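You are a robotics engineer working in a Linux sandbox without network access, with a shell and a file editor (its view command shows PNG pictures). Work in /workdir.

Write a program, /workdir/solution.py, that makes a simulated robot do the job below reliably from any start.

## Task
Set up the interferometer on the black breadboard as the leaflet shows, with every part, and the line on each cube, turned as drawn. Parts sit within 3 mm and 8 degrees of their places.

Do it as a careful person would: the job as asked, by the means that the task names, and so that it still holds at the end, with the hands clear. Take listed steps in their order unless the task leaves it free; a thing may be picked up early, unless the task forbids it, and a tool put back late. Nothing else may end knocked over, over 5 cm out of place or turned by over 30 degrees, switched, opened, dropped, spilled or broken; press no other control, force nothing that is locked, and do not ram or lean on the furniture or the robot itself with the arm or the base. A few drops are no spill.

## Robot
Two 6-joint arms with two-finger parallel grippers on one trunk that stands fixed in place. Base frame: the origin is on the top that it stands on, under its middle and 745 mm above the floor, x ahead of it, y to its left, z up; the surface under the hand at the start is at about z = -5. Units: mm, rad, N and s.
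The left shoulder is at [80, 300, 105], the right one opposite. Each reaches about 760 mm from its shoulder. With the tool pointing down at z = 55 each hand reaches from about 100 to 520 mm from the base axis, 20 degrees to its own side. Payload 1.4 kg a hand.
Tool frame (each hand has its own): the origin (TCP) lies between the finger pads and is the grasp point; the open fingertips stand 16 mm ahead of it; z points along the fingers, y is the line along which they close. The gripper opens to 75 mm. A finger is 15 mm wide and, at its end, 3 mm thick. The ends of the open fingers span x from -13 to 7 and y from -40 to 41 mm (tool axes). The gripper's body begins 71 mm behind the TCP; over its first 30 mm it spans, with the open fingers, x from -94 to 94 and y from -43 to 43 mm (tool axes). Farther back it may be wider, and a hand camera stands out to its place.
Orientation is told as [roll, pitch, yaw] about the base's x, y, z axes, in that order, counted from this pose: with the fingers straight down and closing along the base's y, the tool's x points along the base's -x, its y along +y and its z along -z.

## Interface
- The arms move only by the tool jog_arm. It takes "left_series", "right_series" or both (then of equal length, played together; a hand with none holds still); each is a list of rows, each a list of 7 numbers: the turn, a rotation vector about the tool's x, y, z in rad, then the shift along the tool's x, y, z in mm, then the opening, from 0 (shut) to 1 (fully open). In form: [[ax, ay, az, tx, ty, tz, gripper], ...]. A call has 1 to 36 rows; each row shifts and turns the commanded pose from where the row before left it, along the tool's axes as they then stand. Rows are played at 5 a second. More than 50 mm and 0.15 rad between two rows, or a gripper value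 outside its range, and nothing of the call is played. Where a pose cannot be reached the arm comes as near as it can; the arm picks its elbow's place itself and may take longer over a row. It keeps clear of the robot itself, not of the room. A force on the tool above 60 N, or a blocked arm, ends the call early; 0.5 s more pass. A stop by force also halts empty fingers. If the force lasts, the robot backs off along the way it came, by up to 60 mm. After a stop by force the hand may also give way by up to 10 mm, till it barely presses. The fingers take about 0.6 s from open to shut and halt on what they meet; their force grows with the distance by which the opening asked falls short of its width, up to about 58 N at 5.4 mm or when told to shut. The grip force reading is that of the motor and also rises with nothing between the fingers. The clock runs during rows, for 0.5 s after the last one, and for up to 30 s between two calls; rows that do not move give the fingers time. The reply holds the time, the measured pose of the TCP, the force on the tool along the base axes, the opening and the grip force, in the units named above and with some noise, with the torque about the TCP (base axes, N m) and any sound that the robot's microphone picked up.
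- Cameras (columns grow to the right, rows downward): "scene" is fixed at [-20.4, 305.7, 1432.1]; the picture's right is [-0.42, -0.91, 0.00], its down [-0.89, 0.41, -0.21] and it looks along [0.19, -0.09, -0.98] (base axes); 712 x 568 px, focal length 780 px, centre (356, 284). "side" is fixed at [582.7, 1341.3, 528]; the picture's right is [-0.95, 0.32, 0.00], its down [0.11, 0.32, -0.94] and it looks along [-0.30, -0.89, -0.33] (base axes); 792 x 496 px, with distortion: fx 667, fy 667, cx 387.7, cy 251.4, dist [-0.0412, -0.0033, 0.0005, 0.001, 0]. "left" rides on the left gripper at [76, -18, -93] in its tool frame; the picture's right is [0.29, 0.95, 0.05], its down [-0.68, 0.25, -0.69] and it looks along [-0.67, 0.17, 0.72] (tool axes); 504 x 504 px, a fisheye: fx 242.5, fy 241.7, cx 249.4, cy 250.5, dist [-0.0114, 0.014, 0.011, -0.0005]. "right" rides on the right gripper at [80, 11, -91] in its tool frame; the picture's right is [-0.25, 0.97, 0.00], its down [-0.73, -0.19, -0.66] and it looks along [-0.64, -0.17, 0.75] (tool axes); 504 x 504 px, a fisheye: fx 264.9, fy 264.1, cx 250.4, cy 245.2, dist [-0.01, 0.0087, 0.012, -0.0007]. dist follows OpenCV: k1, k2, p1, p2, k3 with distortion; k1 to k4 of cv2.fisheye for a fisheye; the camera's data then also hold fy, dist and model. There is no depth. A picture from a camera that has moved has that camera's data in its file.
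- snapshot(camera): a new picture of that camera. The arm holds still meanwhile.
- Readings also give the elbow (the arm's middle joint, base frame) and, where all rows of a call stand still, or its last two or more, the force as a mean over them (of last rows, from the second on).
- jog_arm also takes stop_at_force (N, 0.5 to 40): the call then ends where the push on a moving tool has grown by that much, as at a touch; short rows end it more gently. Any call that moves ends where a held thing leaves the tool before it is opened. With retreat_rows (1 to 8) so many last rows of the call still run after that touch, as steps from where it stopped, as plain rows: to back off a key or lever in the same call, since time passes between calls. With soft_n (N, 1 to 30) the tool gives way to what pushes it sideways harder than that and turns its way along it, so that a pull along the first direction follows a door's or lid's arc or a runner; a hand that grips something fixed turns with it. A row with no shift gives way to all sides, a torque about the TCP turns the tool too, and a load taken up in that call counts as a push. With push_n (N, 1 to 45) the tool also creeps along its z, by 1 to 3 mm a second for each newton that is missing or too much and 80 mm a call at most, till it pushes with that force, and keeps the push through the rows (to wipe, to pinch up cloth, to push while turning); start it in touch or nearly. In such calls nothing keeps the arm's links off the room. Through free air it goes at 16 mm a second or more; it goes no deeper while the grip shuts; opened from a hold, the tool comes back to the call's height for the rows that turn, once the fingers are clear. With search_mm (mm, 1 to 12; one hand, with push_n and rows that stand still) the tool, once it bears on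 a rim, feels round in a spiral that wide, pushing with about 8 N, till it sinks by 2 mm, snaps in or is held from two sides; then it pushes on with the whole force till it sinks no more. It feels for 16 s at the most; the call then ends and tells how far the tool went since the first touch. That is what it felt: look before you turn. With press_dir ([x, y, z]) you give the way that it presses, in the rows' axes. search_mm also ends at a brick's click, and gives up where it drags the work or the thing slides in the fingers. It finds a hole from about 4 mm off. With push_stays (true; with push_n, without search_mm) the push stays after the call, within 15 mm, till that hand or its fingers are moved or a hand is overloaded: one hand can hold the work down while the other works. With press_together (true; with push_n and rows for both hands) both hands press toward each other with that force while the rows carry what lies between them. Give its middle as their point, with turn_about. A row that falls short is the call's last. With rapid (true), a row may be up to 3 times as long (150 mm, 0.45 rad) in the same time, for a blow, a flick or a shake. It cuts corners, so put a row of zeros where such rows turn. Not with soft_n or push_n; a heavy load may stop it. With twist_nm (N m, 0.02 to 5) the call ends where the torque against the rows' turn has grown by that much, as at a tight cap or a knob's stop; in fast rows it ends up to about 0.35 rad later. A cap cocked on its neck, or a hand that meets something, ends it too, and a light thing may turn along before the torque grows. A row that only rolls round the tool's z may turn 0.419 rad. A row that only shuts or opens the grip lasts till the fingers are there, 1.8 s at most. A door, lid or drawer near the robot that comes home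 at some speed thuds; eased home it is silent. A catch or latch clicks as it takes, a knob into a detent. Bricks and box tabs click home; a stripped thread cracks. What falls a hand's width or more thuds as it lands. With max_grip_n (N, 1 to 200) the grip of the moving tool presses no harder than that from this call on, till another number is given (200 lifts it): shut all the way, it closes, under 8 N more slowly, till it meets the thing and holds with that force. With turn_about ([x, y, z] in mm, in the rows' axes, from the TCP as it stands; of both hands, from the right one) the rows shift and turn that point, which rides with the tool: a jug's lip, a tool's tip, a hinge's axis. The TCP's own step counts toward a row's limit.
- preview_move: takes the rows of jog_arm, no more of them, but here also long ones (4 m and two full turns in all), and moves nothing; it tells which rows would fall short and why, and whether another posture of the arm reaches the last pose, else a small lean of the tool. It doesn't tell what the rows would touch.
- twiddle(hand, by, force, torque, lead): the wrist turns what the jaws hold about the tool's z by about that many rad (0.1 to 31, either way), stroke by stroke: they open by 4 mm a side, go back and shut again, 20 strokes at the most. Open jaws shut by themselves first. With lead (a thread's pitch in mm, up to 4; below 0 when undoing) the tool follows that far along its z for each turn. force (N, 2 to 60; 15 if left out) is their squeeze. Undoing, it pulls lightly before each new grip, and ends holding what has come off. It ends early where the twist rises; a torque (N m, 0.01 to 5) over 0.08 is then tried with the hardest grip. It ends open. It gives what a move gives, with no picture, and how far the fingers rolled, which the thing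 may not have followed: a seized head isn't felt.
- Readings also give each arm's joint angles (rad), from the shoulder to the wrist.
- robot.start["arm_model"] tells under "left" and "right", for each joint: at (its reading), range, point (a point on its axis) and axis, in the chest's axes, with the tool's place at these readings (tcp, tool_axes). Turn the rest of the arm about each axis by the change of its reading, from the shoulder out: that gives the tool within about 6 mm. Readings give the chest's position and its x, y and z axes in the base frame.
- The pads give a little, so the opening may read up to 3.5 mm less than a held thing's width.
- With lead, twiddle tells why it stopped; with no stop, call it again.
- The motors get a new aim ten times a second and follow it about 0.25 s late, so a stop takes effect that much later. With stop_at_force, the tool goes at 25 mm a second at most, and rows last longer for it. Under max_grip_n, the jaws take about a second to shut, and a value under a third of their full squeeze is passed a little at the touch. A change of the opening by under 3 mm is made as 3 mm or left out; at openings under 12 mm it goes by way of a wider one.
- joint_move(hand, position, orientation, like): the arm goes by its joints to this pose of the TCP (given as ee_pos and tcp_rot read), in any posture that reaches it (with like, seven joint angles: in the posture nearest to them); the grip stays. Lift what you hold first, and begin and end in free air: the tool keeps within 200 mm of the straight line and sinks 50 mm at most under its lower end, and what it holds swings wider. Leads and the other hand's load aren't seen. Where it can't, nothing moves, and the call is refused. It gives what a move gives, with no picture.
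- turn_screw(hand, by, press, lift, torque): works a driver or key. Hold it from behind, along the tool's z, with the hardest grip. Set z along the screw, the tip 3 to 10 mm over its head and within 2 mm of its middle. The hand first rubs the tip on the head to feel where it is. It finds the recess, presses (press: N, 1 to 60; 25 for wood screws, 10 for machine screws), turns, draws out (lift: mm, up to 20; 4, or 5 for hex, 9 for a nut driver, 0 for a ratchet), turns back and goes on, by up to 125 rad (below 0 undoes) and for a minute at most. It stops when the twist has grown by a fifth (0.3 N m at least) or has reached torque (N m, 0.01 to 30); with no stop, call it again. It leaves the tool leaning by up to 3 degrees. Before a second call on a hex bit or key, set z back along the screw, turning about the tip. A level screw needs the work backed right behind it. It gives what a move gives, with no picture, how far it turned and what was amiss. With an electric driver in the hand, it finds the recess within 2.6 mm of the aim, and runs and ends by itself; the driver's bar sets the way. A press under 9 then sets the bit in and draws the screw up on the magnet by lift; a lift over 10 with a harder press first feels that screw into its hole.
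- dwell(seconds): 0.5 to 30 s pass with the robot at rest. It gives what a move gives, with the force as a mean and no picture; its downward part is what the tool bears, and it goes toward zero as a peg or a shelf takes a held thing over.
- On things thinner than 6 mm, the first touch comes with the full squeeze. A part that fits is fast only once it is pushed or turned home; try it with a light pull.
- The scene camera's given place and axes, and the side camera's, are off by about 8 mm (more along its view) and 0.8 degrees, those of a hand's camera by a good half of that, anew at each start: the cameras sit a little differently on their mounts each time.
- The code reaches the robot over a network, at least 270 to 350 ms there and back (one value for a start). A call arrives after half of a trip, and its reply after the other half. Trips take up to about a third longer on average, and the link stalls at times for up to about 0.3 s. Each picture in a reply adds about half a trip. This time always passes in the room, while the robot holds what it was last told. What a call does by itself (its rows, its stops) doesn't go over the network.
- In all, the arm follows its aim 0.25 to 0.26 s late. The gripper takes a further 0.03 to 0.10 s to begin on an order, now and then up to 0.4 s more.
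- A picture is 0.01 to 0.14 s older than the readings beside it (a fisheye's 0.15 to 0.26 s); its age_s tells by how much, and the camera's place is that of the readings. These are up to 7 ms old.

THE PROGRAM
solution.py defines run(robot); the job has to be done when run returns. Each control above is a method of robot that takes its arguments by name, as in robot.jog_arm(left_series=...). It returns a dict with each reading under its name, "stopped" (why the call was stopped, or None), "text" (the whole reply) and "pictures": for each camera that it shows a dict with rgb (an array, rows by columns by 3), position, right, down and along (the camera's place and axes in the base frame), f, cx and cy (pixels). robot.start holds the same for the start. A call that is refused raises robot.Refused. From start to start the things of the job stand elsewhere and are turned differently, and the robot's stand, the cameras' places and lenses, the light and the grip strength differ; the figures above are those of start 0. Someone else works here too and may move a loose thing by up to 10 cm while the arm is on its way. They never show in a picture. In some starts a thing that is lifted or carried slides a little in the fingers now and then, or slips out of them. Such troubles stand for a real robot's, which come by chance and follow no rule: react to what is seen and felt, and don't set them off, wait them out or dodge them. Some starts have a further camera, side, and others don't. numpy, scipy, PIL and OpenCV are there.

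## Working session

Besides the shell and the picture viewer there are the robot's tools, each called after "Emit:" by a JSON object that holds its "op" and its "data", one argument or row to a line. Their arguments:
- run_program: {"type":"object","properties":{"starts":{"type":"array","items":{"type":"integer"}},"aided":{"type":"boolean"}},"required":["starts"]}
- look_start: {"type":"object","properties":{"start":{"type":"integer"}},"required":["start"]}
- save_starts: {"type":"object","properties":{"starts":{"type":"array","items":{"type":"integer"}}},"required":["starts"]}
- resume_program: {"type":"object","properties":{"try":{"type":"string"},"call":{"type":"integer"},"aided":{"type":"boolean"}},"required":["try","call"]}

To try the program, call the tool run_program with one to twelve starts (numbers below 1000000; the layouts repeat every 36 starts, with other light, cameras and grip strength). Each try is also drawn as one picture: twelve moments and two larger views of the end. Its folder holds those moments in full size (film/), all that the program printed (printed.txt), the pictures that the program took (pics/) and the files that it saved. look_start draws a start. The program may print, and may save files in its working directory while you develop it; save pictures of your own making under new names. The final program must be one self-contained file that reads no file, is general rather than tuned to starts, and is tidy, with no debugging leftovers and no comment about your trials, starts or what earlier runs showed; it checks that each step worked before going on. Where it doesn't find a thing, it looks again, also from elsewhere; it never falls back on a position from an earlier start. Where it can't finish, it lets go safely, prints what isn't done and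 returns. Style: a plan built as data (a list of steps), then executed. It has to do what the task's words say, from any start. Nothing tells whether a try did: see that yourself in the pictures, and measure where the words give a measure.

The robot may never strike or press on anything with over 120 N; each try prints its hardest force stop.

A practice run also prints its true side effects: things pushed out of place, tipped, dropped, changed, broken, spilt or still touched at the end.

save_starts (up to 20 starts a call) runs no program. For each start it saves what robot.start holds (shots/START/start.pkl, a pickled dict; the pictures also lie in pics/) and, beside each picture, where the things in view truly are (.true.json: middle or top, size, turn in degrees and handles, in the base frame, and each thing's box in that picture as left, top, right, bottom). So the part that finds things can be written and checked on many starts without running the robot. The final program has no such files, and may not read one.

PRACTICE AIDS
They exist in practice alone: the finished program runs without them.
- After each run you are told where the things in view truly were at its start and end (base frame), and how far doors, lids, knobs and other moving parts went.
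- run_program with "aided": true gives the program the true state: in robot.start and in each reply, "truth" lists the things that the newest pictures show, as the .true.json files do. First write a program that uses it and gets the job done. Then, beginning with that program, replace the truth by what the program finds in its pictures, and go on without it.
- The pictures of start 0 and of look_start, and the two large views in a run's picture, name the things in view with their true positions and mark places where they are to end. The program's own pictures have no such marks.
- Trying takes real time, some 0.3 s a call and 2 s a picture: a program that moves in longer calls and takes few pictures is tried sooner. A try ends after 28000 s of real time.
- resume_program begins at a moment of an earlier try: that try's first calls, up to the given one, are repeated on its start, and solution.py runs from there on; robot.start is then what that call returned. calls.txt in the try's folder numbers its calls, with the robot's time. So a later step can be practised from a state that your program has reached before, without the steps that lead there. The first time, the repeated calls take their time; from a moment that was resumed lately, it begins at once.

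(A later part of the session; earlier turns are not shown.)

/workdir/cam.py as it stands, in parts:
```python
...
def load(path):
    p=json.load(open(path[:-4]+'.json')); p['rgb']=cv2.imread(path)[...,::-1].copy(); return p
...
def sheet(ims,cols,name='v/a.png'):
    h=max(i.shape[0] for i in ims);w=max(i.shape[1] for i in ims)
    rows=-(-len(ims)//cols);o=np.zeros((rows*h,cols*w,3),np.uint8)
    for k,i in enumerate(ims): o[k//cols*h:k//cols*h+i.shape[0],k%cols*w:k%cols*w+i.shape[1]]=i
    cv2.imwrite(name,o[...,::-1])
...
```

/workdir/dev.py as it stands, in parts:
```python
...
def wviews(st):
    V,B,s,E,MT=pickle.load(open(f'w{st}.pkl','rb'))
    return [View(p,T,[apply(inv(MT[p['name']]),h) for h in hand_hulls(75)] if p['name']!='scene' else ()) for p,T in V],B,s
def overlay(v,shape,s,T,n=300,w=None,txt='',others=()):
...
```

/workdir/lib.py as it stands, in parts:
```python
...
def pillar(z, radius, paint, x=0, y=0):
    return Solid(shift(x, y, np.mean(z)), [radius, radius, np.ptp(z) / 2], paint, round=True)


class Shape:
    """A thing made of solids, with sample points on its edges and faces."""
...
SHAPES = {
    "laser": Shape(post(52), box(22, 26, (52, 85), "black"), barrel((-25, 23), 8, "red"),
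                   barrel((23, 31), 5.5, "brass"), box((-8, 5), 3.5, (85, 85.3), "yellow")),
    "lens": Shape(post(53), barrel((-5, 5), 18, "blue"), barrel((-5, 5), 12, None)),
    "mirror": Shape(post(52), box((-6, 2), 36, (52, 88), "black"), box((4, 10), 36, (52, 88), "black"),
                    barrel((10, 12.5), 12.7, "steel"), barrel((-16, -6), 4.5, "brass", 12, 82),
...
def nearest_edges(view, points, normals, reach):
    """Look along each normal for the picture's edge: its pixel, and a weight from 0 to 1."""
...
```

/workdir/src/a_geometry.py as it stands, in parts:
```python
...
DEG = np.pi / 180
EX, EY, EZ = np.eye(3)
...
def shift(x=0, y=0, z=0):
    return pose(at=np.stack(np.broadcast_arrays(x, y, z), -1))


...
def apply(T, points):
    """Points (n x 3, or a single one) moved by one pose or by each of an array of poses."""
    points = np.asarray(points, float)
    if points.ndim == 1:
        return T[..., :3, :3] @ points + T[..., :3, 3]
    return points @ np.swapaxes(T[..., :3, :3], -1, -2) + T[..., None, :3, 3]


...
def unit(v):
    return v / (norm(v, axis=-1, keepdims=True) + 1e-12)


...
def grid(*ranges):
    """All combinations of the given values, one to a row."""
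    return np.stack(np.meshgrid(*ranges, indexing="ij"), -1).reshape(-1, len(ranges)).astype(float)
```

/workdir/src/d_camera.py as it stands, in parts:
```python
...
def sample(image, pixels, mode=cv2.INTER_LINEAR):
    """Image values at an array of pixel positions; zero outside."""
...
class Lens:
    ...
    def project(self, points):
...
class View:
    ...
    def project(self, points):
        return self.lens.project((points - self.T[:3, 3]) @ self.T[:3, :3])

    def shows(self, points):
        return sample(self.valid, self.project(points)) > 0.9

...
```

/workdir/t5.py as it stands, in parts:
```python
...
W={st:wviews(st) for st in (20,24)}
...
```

```bash
cd /workdir && cat src/e_board.py src/f_match.py
```

```text
# ---------------------------------------------------------------- breadboard

# In the board's frame: x to the right and y upward in the leaflet's plan, z = 0 on its top.
PITCH, LAST_HOLE, BOARD_HALF, BOARD_THICK = 25, (7, 3), (187.5, 100), 12.7
BEAM_LINES = [((-150, -75), (100, -75)), ((-25, -75), (-25, 12.5)),
              ((-25, 12.5), (162.5, 12.5)), ((100, -75), (100, 75))]
BEAM = np.vstack([np.linspace(a, b, int(norm(np.subtract(a, b)) / 3)) for a, b in BEAM_LINES])

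RING_NOISE = 0.25

# A camera's pose in the board's frame at nominal size, the holes it saw, and its covariance.
BoardSighting = namedtuple("BoardSighting", "camera holes spread")


def on_plane(xy):
    return np.concatenate([xy, np.zeros(xy.shape[:-1] + (1,))], -1)


def warp(H, points):
    return cv2.perspectiveTransform(np.float64(points)[None], H)[0]


def redness(image):
    """How much redder than its surroundings each pixel is."""
    image = np.float32(image)
    red = (image[..., 0] - image[..., 1]) / (image[..., 0] + image[..., 1] + 20)
    return cv2.GaussianBlur(red, (0, 0), 1.2) - cv2.blur(red, (25, 25))


class BoardImage:
    """A picture redrawn onto the board's plane, with the rings of the holes found in it."""

    STEP = 0.7
    CORNER = np.array([-260.0, -170.0])
    POINTS = on_plane(np.stack(np.meshgrid(np.arange(-260, 260, STEP),
                                           np.arange(-170, 170, STEP)), -1)).astype(np.float32)

    def __init__(self, view, camera):
        self.lens, self.to_camera = view.lens, inv(camera).astype(np.float32)
        self.rgb = sample(view.rgb, self.pixels(self.POINTS), cv2.INTER_CUBIC)
        r = np.hypot(*np.mgrid[-10:11, -10:11]) * self.STEP
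        ring = np.float32(np.exp(-(r - 3.1) ** 2 / 1.6) - 0.6 * np.exp(-r ** 2 / 4.5))
        fit = np.pad(cv2.matchTemplate(np.float32(self.rgb[..., 1]), ring, cv2.TM_CCOEFF_NORMED), 10)
        i, j = np.nonzero((fit == cv2.dilate(fit, np.ones((15, 15)))) & (fit > 0.5) & (fit < 0.999))
        self.strength = fit[i, j]
        self.rings = self.CORNER + self.STEP * np.c_[
            j + peak_offset(fit[i, j - 1], fit[i, j], fit[i, j + 1]),
            i + peak_offset(fit[i - 1, j], fit[i, j], fit[i + 1, j])]

    def pixels(self, points):
        return self.lens.project(points @ self.to_camera[:3, :3].T + self.to_camera[:3, 3])


def peak_offset(before, peak, after):
    return 0.5 * (before - after) / (before - 2 * peak + after - 1e-9)


def grow_lattice(rings, strength):
    """Number the rings that form a square lattice: (mask of those rings, map to numbers)."""
    z = rings[:, 0] + 1j * rings[:, 1]
    apart = z[None] - z[:, None]
    next_to = np.abs(np.abs(apart) - PITCH) < 5.5
    best = np.zeros(len(rings), bool), None
    for seed in np.argsort(-next_to.sum(1).clip(0, 4) - strength)[:6]:
        steps = apart[seed][next_to[seed]]
        if not len(steps):
            continue
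        cells = apart[seed] / (np.median(np.abs(steps)) * np.exp(0.25j * np.angle(np.sum(steps ** 4))))
        cells, H = np.c_[cells.real, cells.imag], None
        for reach in (1.6, 2.5, 4, 6, 9, 20):
            ok = (norm(cells - cells.round(), axis=1) < 0.15) & (norm(cells, axis=1) < reach)
            if ok.sum() < 4:
                break
            H = cv2.findHomography(rings[ok], cells[ok].round())[0] if ok.sum() >= 12 else None
            if H is None:
                affine = np.linalg.lstsq(np.c_[rings[ok], np.ones(ok.sum())], cells[ok].round(), None)
                H = np.vstack([affine[0].T, EZ])
            cells = warp(H, rings)
        if H is not None and ok.sum() > best[0].sum() and abs(np.linalg.det(H)) > 1e-5:
            best = ok, H
    return best


def sight_board(view, camera):
    """Find the board's holes from a rough camera pose (board frame, at nominal size)."""
    image = BoardImage(view, camera)
    ok, H = grow_lattice(image.rings, image.strength)
    if ok.sum() < 14:
        return None
    rings, red = image.rings[ok], redness(image.rgb)
    cells = warp(H, rings).round()
    offsets = grid(range(-3, 4), range(-3, 4)) + np.median(rings / PITCH - cells, 0).round()
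    votes = np.array([
        np.sum(sample(red, (warp(inv(H), BEAM / PITCH - o) - image.CORNER) / image.STEP) > 0.04)
        - 3 * np.any(np.abs(cells + o) > LAST_HOLE, 1).sum() for o in offsets])
    if np.sort(votes)[-2] > votes.max() - 6:
        return None
    holes = on_plane((cells + offsets[votes.argmax()]) * PITCH)
    return sight_board_closely(view, resect(view.lens, camera, holes, image.pixels(on_plane(rings))))


def sight_board_closely(view, camera, within=2.0):
    """The same, from a camera pose that is already good to a few mm."""
    image = BoardImage(view, camera)
    cells = (image.rings / PITCH).round()
    ok = (norm(image.rings - cells * PITCH, axis=1) < within) & np.all(np.abs(cells) <= LAST_HOLE, 1)
    if ok.sum() < 10:
        return None
    holes, pixels = on_plane(cells[ok] * PITCH), image.pixels(on_plane(image.rings[ok]))
    camera = resect(view.lens, camera, holes, pixels)
    ok = norm(view.lens.project(apply(inv(camera), holes)) - pixels, axis=1) < 0.7
    if ok.sum() < max(10, len(ok) / 2):
        return None
    moved = view.lens.project(apply(inv(camera @ nudge(np.vstack([np.zeros(6), 1e-4 * np.eye(6)]))), holes[ok]))
    J = (moved[1:] - moved[0]).reshape(6, -1) / 1e-4 / RING_NOISE
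    return BoardSighting(camera, ok.sum(), inv(J @ J.T + 1e-6 * np.eye(6)))


def resect(lens, camera, points, pixels):
    def error(x):
        return (lens.project(apply(inv(camera @ nudge(x)), points)) - pixels).ravel()

    x = least_squares(error, np.zeros(6), loss="soft_l1", f_scale=0.3, x_scale=[0.01] * 3 + [2] * 3).x
    return camera @ nudge(x)


def find_board(view):
    """Rough poses of the board in an overhead view, from its red beam lines; best first."""
    step, corner, height = 2.0, np.array([-50.0, -800.0]), 8.0
    xy = np.stack(np.meshgrid(np.arange(400), np.arange(850)), -1) * step + corner
    image = sample(view.rgb, view.project(on_plane(xy) + EZ * height))
    lines = cv2.GaussianBlur(np.clip(redness(image), -0.02, 0.06), (0, 0), 1.5)
    found = []
    for yaw, size in grid(np.arange(0, 360, 3) * DEG, (0.93, 0.98, 1.03, 1.08)):
        template = np.zeros((191, 191), np.float32)
        u, v = (apply(spin(EZ, yaw), on_plane(BEAM))[:, :2] * size / step + 95).round().astype(int).T
        template[v, u] = 1
        _, top, _, place = cv2.minMaxLoc(cv2.matchTemplate(lines, template, cv2.TM_CCORR))
        found.append((top, upright([*(corner + step * np.add(place, 95)), height], yaw), size))
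    return [entry[1:] for entry in sorted(found, key=lambda entry: -entry[0])[:6]]


def rescaled(T, factor):
    T = T.copy()
    T[..., :3, 3] *= factor
    return T


def whiten(covariance):
    return inv(np.linalg.cholesky(covariance))


def calibrate(models, sightings, board, size):
    """Fit the arms' errors and the board's pose and size to (hand, angles, sighting) records."""
    hands = sorted({hand for hand, _, _ in sightings})
    spread, count = ArmModel.SPREAD, len(ArmModel.SPREAD)
    data = {hand: [np.array(column) for column in zip(*[
        (q, seen.camera, whiten(seen.spread + ARM_NOISE)) for h, q, seen in sightings if h == hand])]
        for hand in hands}

    def unpack(x):
        for i, hand in enumerate(hands):
            models[hand].set_errors(x[5 + i * count:5 + (i + 1) * count] * spread)
        return board @ upright(x[:3] * 30, x[3] * 3 * DEG), size + x[4] * 0.05

    def misfits(x):
        B, s = unpack(x)
        return np.vstack([
            np.einsum("nij,nj->ni", weight, nudge_of(
                inv(B @ rescaled(cameras, s)) @ models[hand].tool(q) @ models[hand].mount))
            for hand, (q, cameras, weight) in data.items()])

    start = np.concatenate([np.zeros(5)] + [models[hand].errors / spread for hand in hands])
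    for loss in ("linear", "cauchy"):
        start = least_squares(lambda x: np.r_[misfits(x).ravel(), x], start, loss=loss, f_scale=3).x
    misfit = np.sqrt(np.median(np.mean(misfits(start) ** 2, 1)))
    return *unpack(start), misfit


def fuse(prior, prior_spread, seen, seen_spread):
    """Best pose from two estimates of it; the prior alone if they disagree grossly."""
    gap = nudge_of(inv(prior) @ seen)
    gain = inv(prior_spread + seen_spread)
    return prior @ nudge(prior_spread @ gain @ gap) if gap @ gain @ gap < 300 else prior


# ---------------------------------------------------------------- fitting shapes to pictures

def visible_features(shape, size, T, view):
    """What the view sees of the shape at T: edge points, their normals in the picture, skin, paints."""
    points, along, skin, paints = shape.seen_from(apply(inv(T), view.T[:3, 3]) / size)
    points, skin = apply(T, points * size), apply(T, skin * size)
    step = unit(view.project(points + 0.5 * along @ T[:3, :3].T) - view.project(points))
    return points, np.c_[-step[:, 1], step[:, 0]], skin, paints


def doubled(normals):
    return np.stack([normals[..., 0] ** 2 - normals[..., 1] ** 2, 2 * normals[..., 0] * normals[..., 1]], -1)


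def paint_weights(paints, view):
    """Each telling paint with the mask of its samples and its share of the verdict."""
    masks = {paint: paints == paint for paint in np.unique(paints) if paint in view.paints}
    total = sum(mask.sum() ** 0.3 for mask in masks.values())
    return [(paint, mask, mask.sum() ** 0.3 / total) for paint, mask in masks.items()]


def verdict(edge, paint):
    return np.maximum(edge + 0.15, 0) / 1.15 * (0.1 + 0.9 * paint ** 1.5)


def match(shape, size, poses, views):
    """How well the views show the shape, from 0 to 1, at each of some poses that differ little."""
    poses = poses.reshape(-1, 4, 4)
    middle = poses[len(poses) // 2]
    total, weight = np.zeros(len(poses)), np.zeros(len(poses))
    for view in views:
        points, normals, skin, paints = visible_features(shape, size, middle, view)
        if len(points) < 5:
            continue
        to_camera = np.float32(inv(view.T) @ poses @ inv(middle))

        def pixels(p):
            return view.lens.project(np.float32(p) @ np.swapaxes(to_camera[:, :3, :3], 1, 2) + to_camera[:, None, :3, 3])

        at = pixels(points)
        shown = sample(view.valid, at).mean(1)
        edge = np.sum(sample(view.edges, at) * doubled(normals), 2).mean(1) / (shown + 0.02)
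        paint, known = 0.01, 0.02
        for name, mask, share in paint_weights(paints, view):
            at = pixels(skin[mask])
            paint += share * sample(view.paints[name], at).mean(1)
            known += share * sample(view.valid, at).mean(1)
        total += shown * verdict(edge, paint / known)
        weight += shown
    return total / np.maximum(weight, 0.3)


def nearest_edges(view, points, normals, reach):
    """Look along each normal for the picture's edge: its pixel, and a weight from 0 to 1."""
    steps = np.arange(-reach - 0.5, reach + 0.6, 0.5)
    start = view.project(points)
    line = start[:, None] + normals[:, None] * steps[:, None]
    across = doubled(normals)[:, None]
    strength = np.sqrt(np.maximum(np.sum(sample(view.tensor, line, cv2.INTER_CUBIC)[..., :2] * across, 2), 0))
    clear = np.sum(sample(view.edges, line) * across, 2)[:, 1:-1]
    peak = (strength[:, 1:-1] >= strength[:, :-2]) & (strength[:, 1:-1] > strength[:, 2:])
    merit = peak * np.maximum(clear, 0) * strength[:, 1:-1] ** 0.3 * np.exp(-(steps[1:-1] / reach) ** 2)
    rows, best = np.arange(len(points)), merit.argmax(1)
    fine = np.clip(peak_offset(*[strength[rows, best + k] for k in range(3)]), -0.5, 0.5)
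    weight = (merit[rows, best] > 0) * ramp(clear[rows, best], 0.15, 0.8)
    return start + normals * (steps[best + 1] + 0.5 * fine)[:, None], weight


def refine(shape, size, T, views, freedom, frame=None, reaches=(4, 3, 2, 2, 1.5, 1.5)):
    """Move the pose T until the shape's edges lie on those in the views.

    freedom holds the expected error of T: turns about and shifts along the axes of frame.
    """
    frame = pose(at=T[:3, 3]) if frame is None else frame
    freedom, x = np.asarray(freedom, float), np.zeros(6)

    def moved(x):
        return frame @ nudge(x * freedom) @ inv(frame) @ T

    for reach in reaches:
        now = moved(x)
        trials = moved(x + np.vstack([np.zeros(6), 0.01 * np.eye(6)])) @ inv(now)
        A, b = np.eye(6), -x
        for view in views:
            points, normals, _, _ = visible_features(shape, size, now, view)
            if len(points) < 5:
                continue
            found, weight = nearest_edges(view, points, normals, reach)
            gaps = np.sum((view.project(apply(trials, points)) - found) * normals, 2)
            J = (gaps[1:] - gaps[0]) / 0.01
            weight = weight / (1 + (gaps[0] / (0.4 * reach)) ** 2)
            A, b = A + (J * weight) @ J.T, b - J @ (weight * gaps[0])
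        x = x + np.linalg.solve(A, b)
    return moved(x)
```

```bash
cd /workdir && cat dev.py tab.py cam.py; cat t3.py; cat t5.py; cat e4.py
```

```text
from lib import *
import cam,tab,pickle,time
np.set_printoptions(precision=2,suppress=True,linewidth=190)
def rpose(r,h): return pose(Rotation.from_euler('xyz',r[h+'_tcp_rot']).as_rotvec(),r[h+'_ee_pos'])@POINT_DOWN
FOOT={'left':[60,300,105],'right':[60,-300,105]}
def mk(run):
    st=pickle.load(open(f'runs/{run}/log.pkl','rb'))[0][2]
    return {h:ArmModel(FOOT[h],inv(rpose(st,h))@camera_pose(st['pictures'][h])) for h in FOOT}
def picq(M,p): return backward(inv(pose(at=FOOT[p['name']]))@camera_pose(p)@inv(M[p['name']].given_mount))
NAME={'diode laser':'laser','expander lens':'lens','steering mirror':'mirror','beam trap':'trap','cube platform':'platform','phase plate holder':'plate holder','fringe screen':'screen','beam splitter cube':'cube','phase plate':'plate'}
def wviews(st):
    V,B,s,E,MT=pickle.load(open(f'w{st}.pkl','rb'))
    return [View(p,T,[apply(inv(MT[p['name']]),h) for h in hand_hulls(75)] if p['name']!='scene' else ()) for p,T in V],B,s
def overlay(v,shape,s,T,n=300,w=None,txt='',others=()):
    c=apply(T,shape.middle*s);w=w or 2.3*shape.radius
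    z=unit(c-v.T[:3,3]);x=unit(np.cross(z,EZ));y=np.cross(z,x);g=(np.arange(n)-n/2+.5)*w/n
    im=sample(v.rgb,v.project(c+g[None,:,None]*x+g[:,None,None]*y),cv2.INTER_CUBIC).copy()
    for (sh,TT),col in zip([(shape,T),*others],[(255,0,255),(0,255,255),(255,255,0)]*9):
      P=visible_features(sh,s,TT,v)[0];P=P[v.shows(P)]-v.T[:3,3];P=P/(P@z)[:,None]*norm(c-v.T[:3,3])
      for p in P: cv2.circle(im,(int((p@x*n/w+n/2-.5)*8),int((p@y*n/w+n/2-.5)*8)),7,col,-1,cv2.LINE_AA,3)
    return cam.label(im,txt)
import json,glob,pickle,os,collections
import numpy as np
S=sorted(int(s) for s in os.listdir('shots'))
def truth(s):
    T={}
    for f in glob.glob(f'shots/{s}/pics/*.true.json'):
        for t in json.load(open(f))['things']:
            T[(t['name'],tuple(t.get('centre',t.get('top',[]))))]=t
    return list(T.values())
if __name__=='__main__':
  by=collections.defaultdict(list)
  for s in S:
    for t in truth(s): by[t['name']].append((s,t))
  for n,l in by.items():
    c=np.array([t['centre'] for s,t in l]); z=np.array([t['size'] for s,t in l])
    print(n,len(l),c.min(0),c.max(0),'size',z.min(0),z.max(0),set(t['tilt'] for s,t in l), set(k for s,t in l for k in t)-{'name','centre','size','yaw','tilt','foot_top_z','box'})
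  for s in S:
    d=pickle.load(open(f'shots/{s}/start.pkl','rb'))
    T=truth(s)
    print(s,d['left_ee_pos'],d['left_tcp_rot'],d['right_ee_pos'],d['right_tcp_rot'],d['left_opening'],'side' in d['pictures'],min(t['foot_top_z'][0] for t in T), d['chest position'])
import numpy as np, cv2, json, pickle
def load(path):
    p=json.load(open(path[:-4]+'.json')); p['rgb']=cv2.imread(path)[...,::-1].copy(); return p
def camR(p): return np.array([p['right'],p['down'],p['along']]).T
def proj(p,X):
    c=(np.asarray(X,float)-np.array(p['position']))@camR(p)
    fy=p.get('fy',p['f'])
    if p.get('model')=='fisheye':
        r=np.hypot(c[...,0],c[...,1])+1e-9;t=np.arctan2(r,c[...,2]);k=p['dist'];t2=t*t
        d=t*(1+t2*(k[0]+t2*(k[1]+t2*(k[2]+t2*k[3]))))/r
        x,y=c[...,0]*d,c[...,1]*d
    else:
        x,y=c[...,0]/c[...,2],c[...,1]/c[...,2]
        if 'dist' in p:
            k=p['dist'];r2=x*x+y*y;g=1+r2*(k[0]+r2*(k[1]+r2*k[4]))
            x,y=x*g+2*k[2]*x*y+k[3]*(r2+2*x*x),y*g+k[2]*(r2+2*y*y)+2*k[3]*x*y
    return np.stack([p['f']*x+p['cx'],fy*y+p['cy']],-1)
def lookat(p,X,w=110,n=440,up=(0,0,1)):
    X=np.array(X,float);z=X-np.array(p['position']);z/=np.linalg.norm(z);x=np.cross(z,up);x/=np.linalg.norm(x);y=np.cross(z,x)
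    g=(np.arange(n)-n/2+.5)*w/n
    P=X+g[None,:,None]*x+g[:,None,None]*y
    return cv2.remap(p['rgb'],proj(p,P).astype(np.float32),None,cv2.INTER_CUBIC)
def ortho(p,z,x0=-100,x1=750,y0=-750,y1=950,mm=1.):
    xs=np.arange(x1,x0,-mm);ys=np.arange(y1,y0,-mm)
    P=np.stack(np.broadcast_arrays(xs[:,None],ys[None,:],z),-1)
    return cv2.remap(p['rgb'],proj(p,P).astype(np.float32),None,cv2.INTER_CUBIC)
def sheet(ims,cols,name='v/a.png'):
    h=max(i.shape[0] for i in ims);w=max(i.shape[1] for i in ims)
    rows=-(-len(ims)//cols);o=np.zeros((rows*h,cols*w,3),np.uint8)
    for k,i in enumerate(ims): o[k//cols*h:k//cols*h+i.shape[0],k%cols*w:k%cols*w+i.shape[1]]=i
    cv2.imwrite(name,o[...,::-1])
def label(im,t):
    im=np.ascontiguousarray(im);cv2.putText(im,str(t),(3,14),0,.45,(255,255,0),1,cv2.LINE_AA);return im
def views(run):
    out=[];last=None
    for n,k,r in pickle.load(open(f'runs/{run}/log.pkl','rb')):
        if 'left_ee_pos' in r: last=r
        if n=='snapshot':
            p=dict(r['pictures'][k['camera']]);p['name']=k['camera'];p['read']=last;p['truth']=r.get('truth');out.append(p)
    return out
def plot(series,title='',w=300,h=220,line=False):
    im=np.full((h,w,3),255,np.uint8);X=np.concatenate([s[0] for s in series]);Y=np.concatenate([s[1] for s in series])
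    x0,x1,y0,y1=X.min(),X.max()+1e-9,Y.min(),Y.max()+1e-9
    f=lambda x,y:(int(40+(x-x0)/(x1-x0)*(w-50)),int(h-20-(y-y0)/(y1-y0)*(h-40)))
    cv2.line(im,f(x0,0),f(x1,0),(200,200,200));cv2.line(im,f(0,y0),f(0,y1),(200,200,200))
    for (x,y),c in zip(series,[(0,0,220),(220,0,0),(0,150,0),(0,0,0),(200,120,0),(160,0,160)]*9):
        P=[f(a,b) for a,b in zip(x,y)]
        for p in P: cv2.circle(im,p,2,c,-1)
        if line: cv2.polylines(im,[np.int32(P)],False,c)
    for t,p in ((f'{y0:.2f}',(0,h-20)),(f'{y1:.2f}',(0,22)),(f'{x0:.2f}',(35,h-4)),(f'{x1:.2f}',(w-45,h-4)),(title,(70,12))): cv2.putText(im,t,p,0,.38,(0,0,0),1,cv2.LINE_AA)
    return im
from dev import *
BD=pickle.load(open('boards.pkl','rb'))
for st,runs in ((20,('005_start20','006_start20')),(24,('005_start24',))):
    M=mk(runs[0]);B,s=BD[st][:2];B=upright(B[:3,3],yaw_of(B));Sg=[];V=[]
    for run in runs:
      for p in cam.views(run):
        v=View(p,camera_pose(p));f=sight_board(v,rescaled(inv(B)@v.T,1/s));V.append((p,f))
        if f and p['name']!='scene': Sg.append((p['name'],picq(M,p),f))
    t=time.time();B,s,m=calibrate(M,Sg,B,s);print(len(V),len(Sg),B[:3,3],s,m,time.time()-t)
    for h in M: print(M[h].errors/np.where(ArmModel.SPREAD<.2,DEG,1))
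    out=[]
    for p,f in V:
        h=p['name'];T=camera_pose(p) if h=='scene' else M[h].tool(picq(M,p))@M[h].mount
        if f: T=fuse(T,SCENE_NOISE if h=='scene' else ARM_NOISE,B@rescaled(f.camera,s),f.spread)
        out.append((p,T))
    pickle.dump((out,B,s,{h:M[h].errors for h in M},{h:M[h].mount for h in M}),open(f'w{st}.pkl','wb'))
    pickle.dump([(h,q,tuple(f)) for h,q,f in Sg],open(f'sg{st}.pkl','wb'))
from dev import *
import sys
ims=[];res={}
for st in (20,24):
  V,B,s=wviews(st)
  for t in tab.truth(st):
    k=NAME.get(t['name'])
    if not k or (sys.argv[1:] and k not in sys.argv[1:]): continue
    sh=SHAPES[k];c=np.array(t['centre']);vs=sorted([v for v in V if v.lens.fisheye and v.shows(c+grid((-20,20),(-20,20),(-20,40))).all()],key=lambda v:norm(v.T[:3,3]-c))[:14]
    if len(vs)<3 or norm(vs[2].T[:3,3]-c)>300: continue
    z=B[2,3]-BOARD_THICK*s+{'screen':4,'plate':5}.get(k,0)*s;t0=time.time()
    G=grid(np.arange(-10,11,2),np.arange(-10,11,2),[-2,0,2])+[c[0],c[1],z];best=[]
    for yaw in np.arange(0,360,10)*DEG:
        P=upright(G,yaw);m=match(sh,s,P,vs[:4]);best.append((m.max(),P[m.argmax()]))
    m,T=max(best,key=lambda b:b[0]);T=refine(sh,s,T,vs,[0,0,.2,5,5,3]);T=refine(sh,s,T,vs,[0,0,.2,5,5,3])
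    print(st,k,round(m,2),match(sh,s,T,vs),'d',apply(T,sh.middle*s)[:2]-c[:2],'dz',round(T[2,3]-z,1),'yaw',round(wrap(yaw_of(T)/DEG-t['yaw'],360),1),round(time.time()-t0,1),round(norm(vs[0].T[:3,3]-c)))
    res.setdefault(k,[]).append((norm(vs[1].T[:3,3]-c),st,T,[V.index(v) for v in vs]))
W={st:wviews(st) for st in (20,24)}
for k,l in res.items():
    _,st,T,ix=min(l,key=lambda a:a[0]);V,B,s=W[st]
    ims+=[overlay(V[i],SHAPES[k],s,T,330) for i in (ix[0],ix[1],ix[4],ix[-2])]
cam.sheet(ims,6);pickle.dump(res,open('res.pkl','wb'))
def run(robot):
    robot=Rec(robot);h='left';m=robot.start['arm_model'][h]
    def go(h,T):
        try: return robot.joint_move(hand=h,position=T[:3,3].tolist(),orientation=rpy(T).tolist(),like=ik(T,h).tolist())
        except robot.Refused as e: print('refused',e)
    def row(A,B,g=1):
        D=np.linalg.inv(A)@B;return [*Rot.from_matrix(D[:3,:3]).as_rotvec(),*D[:3,3],g]
    T=pose(Rz(-.5)@Ry(-.3)@DOWN,[350,120,150]);go(h,T);q=ik(T,h)
    steps=[.1]*14+[-.1]*20+[.1]*16+[-1,1,-1,1,.5,.5,.25,.25,-2,2]
    for d in steps:
        q2=q+np.radians(d)*np.array([-1,1,0,1,1.5,1.5,-1.5]);robot.jog_arm(left_series=[row(fk(m,q),fk(m,q2))]);q=q2
    for d,n in ((-4,10),(4,10),(-4,3),(4,3),(-4,30),(4,30)):
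        Q=[q+np.radians(d)*np.array([-1,1,0,-1,1.5,1.5,-1.5])*k/n for k in range(n+1)]
        robot.jog_arm(left_series=[row(fk(m,a),fk(m,b)) for a,b in zip(Q,Q[1:])]);q=Q[-1]
    go(h,T)
    r=robot.jog_arm(left_series=[[0,0,.14,30,0,0,1]]*3);print(np.linalg.inv(T)@read_pose(r,h))
    go(h,T)
    for g in (.5,.3,.1,0,1):
        r=robot.jog_arm(left_series=[[0,0,0,0,0,0,g]]);print(g,r['left_opening'],r['left_grip_force'],r['t']);robot.snapshot(camera='left')
    go('right',pose(Rz(1.1)@Ry(-1.25)@DOWN,[300,-110,290]))
    for yaw in (-2.4,-1.57,-.8,0,.8,1.4):
        T=pose(Rz(yaw)@DOWN,[300,90,160])
        if ik(T,h) is not None and go(h,T): robot.snapshot(camera='right');robot.snapshot(camera='left')
    robot.save()
```

View /workdir/start0/pics/000_scene.png

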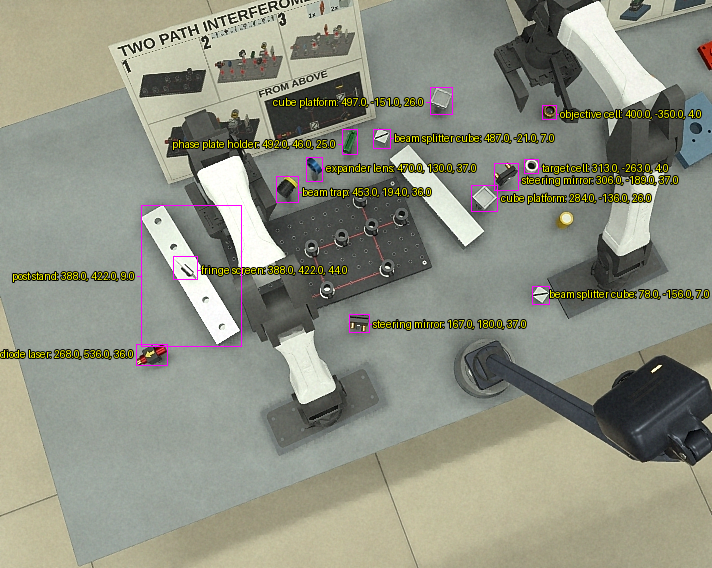

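View /workdir/start0/pics/000_side.png

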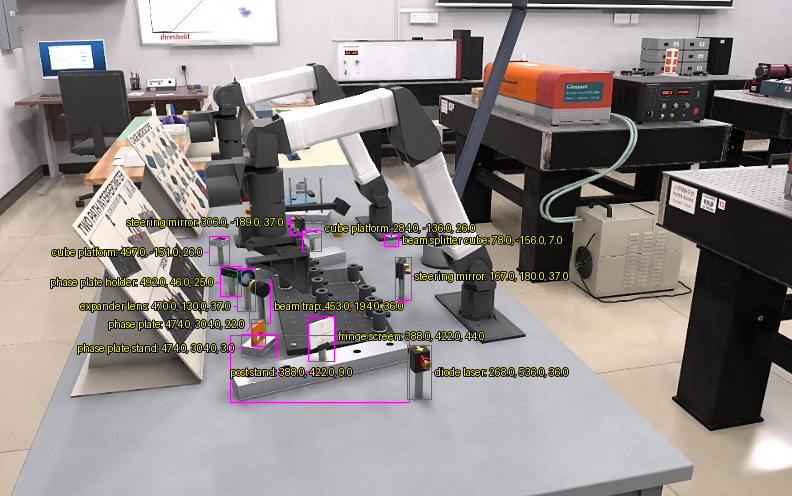

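```bash
cd /workdir && cat > t6.py <<'E'
from dev import *
SE=[(-150,-75),(-87.5,-75),(-25,-75),(100,-75),(-25,12.5),(37.5,12.5),(100,12.5),(162.5,12.5),(100,75)]
ims=[]
for st in (20,24):
  V,B,s=wviews(st)
  L=[]
  for i,e in enumerate(SE):
    T=B@shift(e[0]*s,e[1]*s,0);c=apply(T,[0,0,20])
    for v in V:
        if v.lens.fisheye and v.shows(c+grid((-20,20),(-20,20),(-20,20))).all(): L.append((norm(v.T[:3,3]-c),i,v,T))
  L.sort(key=lambda a:a[0])
  sh=Shape(pillar((0,30),12.5,'black'),pillar((5,30),7,None))
  for d,i,v,T in L[:24:3]: ims.append(overlay(v,sh,s,T,400,70,f'{st} {i} {d:.0f}'))
cam.sheet(ims,4)
E
python3 t6.py
```

```text
(no output)
```

View /workdir/v/a.png

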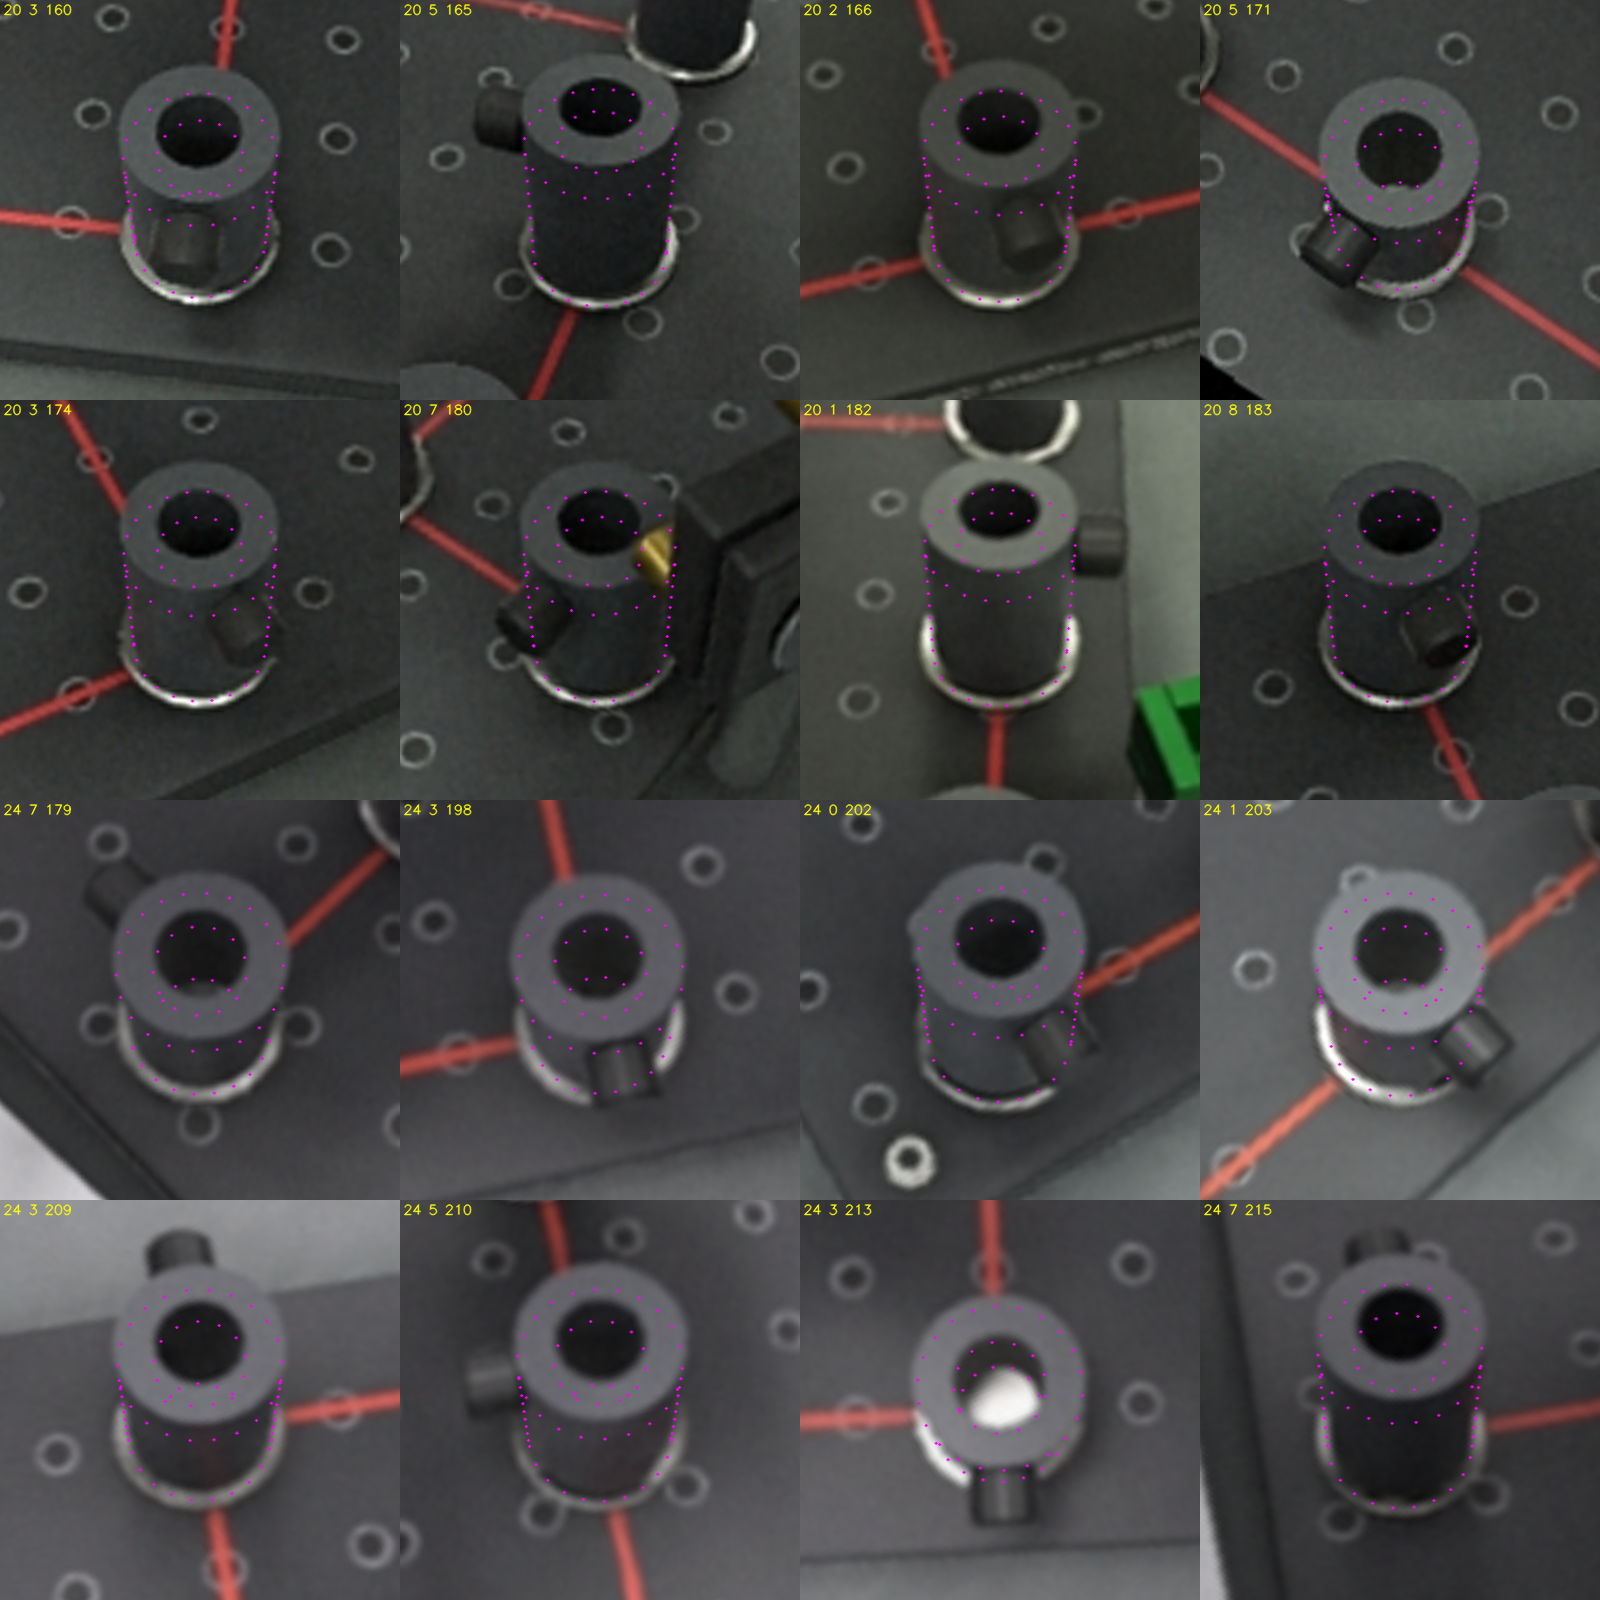

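```bash
cd /workdir && cat > t7.py <<'E'
from dev import *
SE=[(-150,-75),(-87.5,-75),(-25,-75),(100,-75),(-25,12.5),(37.5,12.5),(100,12.5),(162.5,12.5),(100,75)]
a=np.arange(0,360,12)*DEG;ring=np.c_[np.cos(a),np.sin(a),0*a];tan=np.cross(EZ,ring)
for st in (20,24):
  V,B,s=wviews(st)
  for i,e in enumerate(SE):
    T=B@shift(e[0]*s,e[1]*s,0);c=apply(T,[0,0,20])
    vs=sorted([v for v in V if v.lens.fisheye and v.shows(c+grid((-20,20),(-20,20),(-20,20))).all()],key=lambda v:norm(v.T[:3,3]-c))[:30]
    x=np.array([0,0,37,12.5,7.])
    def pts(x): return apply(T,s*np.vstack([ring*x[3]+x[:3],ring*x[4]+x[:3]]))
    for reach in (3,2,1.5,1.5):
        P=pts(x);obs=[]
        for v in vs:
            st_=unit(v.project(P+.5*np.vstack([tan,tan])@T[:3,:3].T)-v.project(P));n=np.c_[-st_[:,1],st_[:,0]]
            obs.append((v,n,*nearest_edges(v,P,n,reach)))
        r=least_squares(lambda x:np.concatenate([np.sum((v.project(pts(x))-f)*n,1)*w for v,n,f,w in obs]),x,loss='cauchy',f_scale=.4);x=r.x
    print(st,i,x,np.median(np.abs(r.fun)))
E
python3 t7.py
```

```text
20 0 [ 0.08  0.01 38.01 12.55  6.27] 0.13167657933643379
20 1 [-0.03  0.05 37.93 12.55  6.3 ] 0.12472626657835524
20 2 [-0.12  0.04 37.94 12.54  6.28] 0.11643489471511045
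20 3 [-0.15  0.04 37.95 12.54  6.43] 0.13371402072028152
20 4 [-0.07 -0.   37.91 12.56  6.27] 0.11114331303658537
20 5 [-0.1   0.03 37.93 12.55  6.34] 0.13491396720061744
20 6 [-0.08  0.05 37.99 12.54  6.36] 0.1281777147666584
20 7 [-0.1   0.06 38.   12.52  6.37] 0.10876394629784206
20 8 [-0.09 -0.02 37.95 12.47  6.28] 0.13586977348163423
24 0 [ 0.09  0.05 37.96 12.53  6.28] 0.13760443737482797
24 1 [ 0.    0.01 37.99 12.53  6.3 ] 0.12675876749451004
24 2 [-0.12  0.01 38.01 12.54  6.23] 0.11339429146344882
24 3 [-0.16  0.06 37.86 12.58  6.24] 0.13551712362517193
24 4 [-0.02  0.03 37.93 12.56  6.13] 0.12425656747817243
24 5 [-0.06  0.05 37.95 12.58  6.11] 0.1221562953740632
24 6 [-0.09  0.11 37.94 12.6   6.08] 0.1411522935529449
24 7 [-0.14  0.15 37.93 12.61  6.1 ] 0.1077678821489958
24 8 [-0.08  0.04 37.87 12.52  5.96] 0.16360679884444201
```

```bash
cd /workdir
cat > t8.py <<'E'
from dev import *
import sys
res=pickle.load(open('res.pkl','rb'));W={st:wviews(st) for st in (20,24)}
print({k:[(round(a[0]),a[1]) for a in l] for k,l in res.items()})
ims=[]
for k in sys.argv[1:]:
  for _,st,T,ix in sorted(res[k],key=lambda a:a[0])[:2]:
    V,B,s=W[st]
    for i in ix[:4]:
        v=V[i];sh=SHAPES[k];c=apply(T,sh.middle*s);w=2.1*sh.radius;n=400
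        z=unit(c-v.T[:3,3]);x=unit(np.cross(z,EZ));y=np.cross(z,x);g=(np.arange(n)-n/2+.5)*w/n
        ims.append(sample(v.rgb,v.project(c+g[None,:,None]*x+g[:,None,None]*y),cv2.INTER_CUBIC).copy())
cam.sheet(ims,4)
E
python3 t5.py >/dev/null; python3 t8.py mirror laser
```

```text
{'laser': [(192, 20), (229, 24)], 'platform': [(177, 20), (211, 20), (271, 24)], 'mirror': [(184, 20), (192, 20), (214, 24), (190, 24)], 'plate holder': [(197, 20), (213, 24)], 'screen': [(173, 20), (206, 24)], 'trap': [(177, 20), (198, 24)], 'cube': [(200, 20), (211, 20), (258, 24)], 'plate': [(192, 20)]}
```

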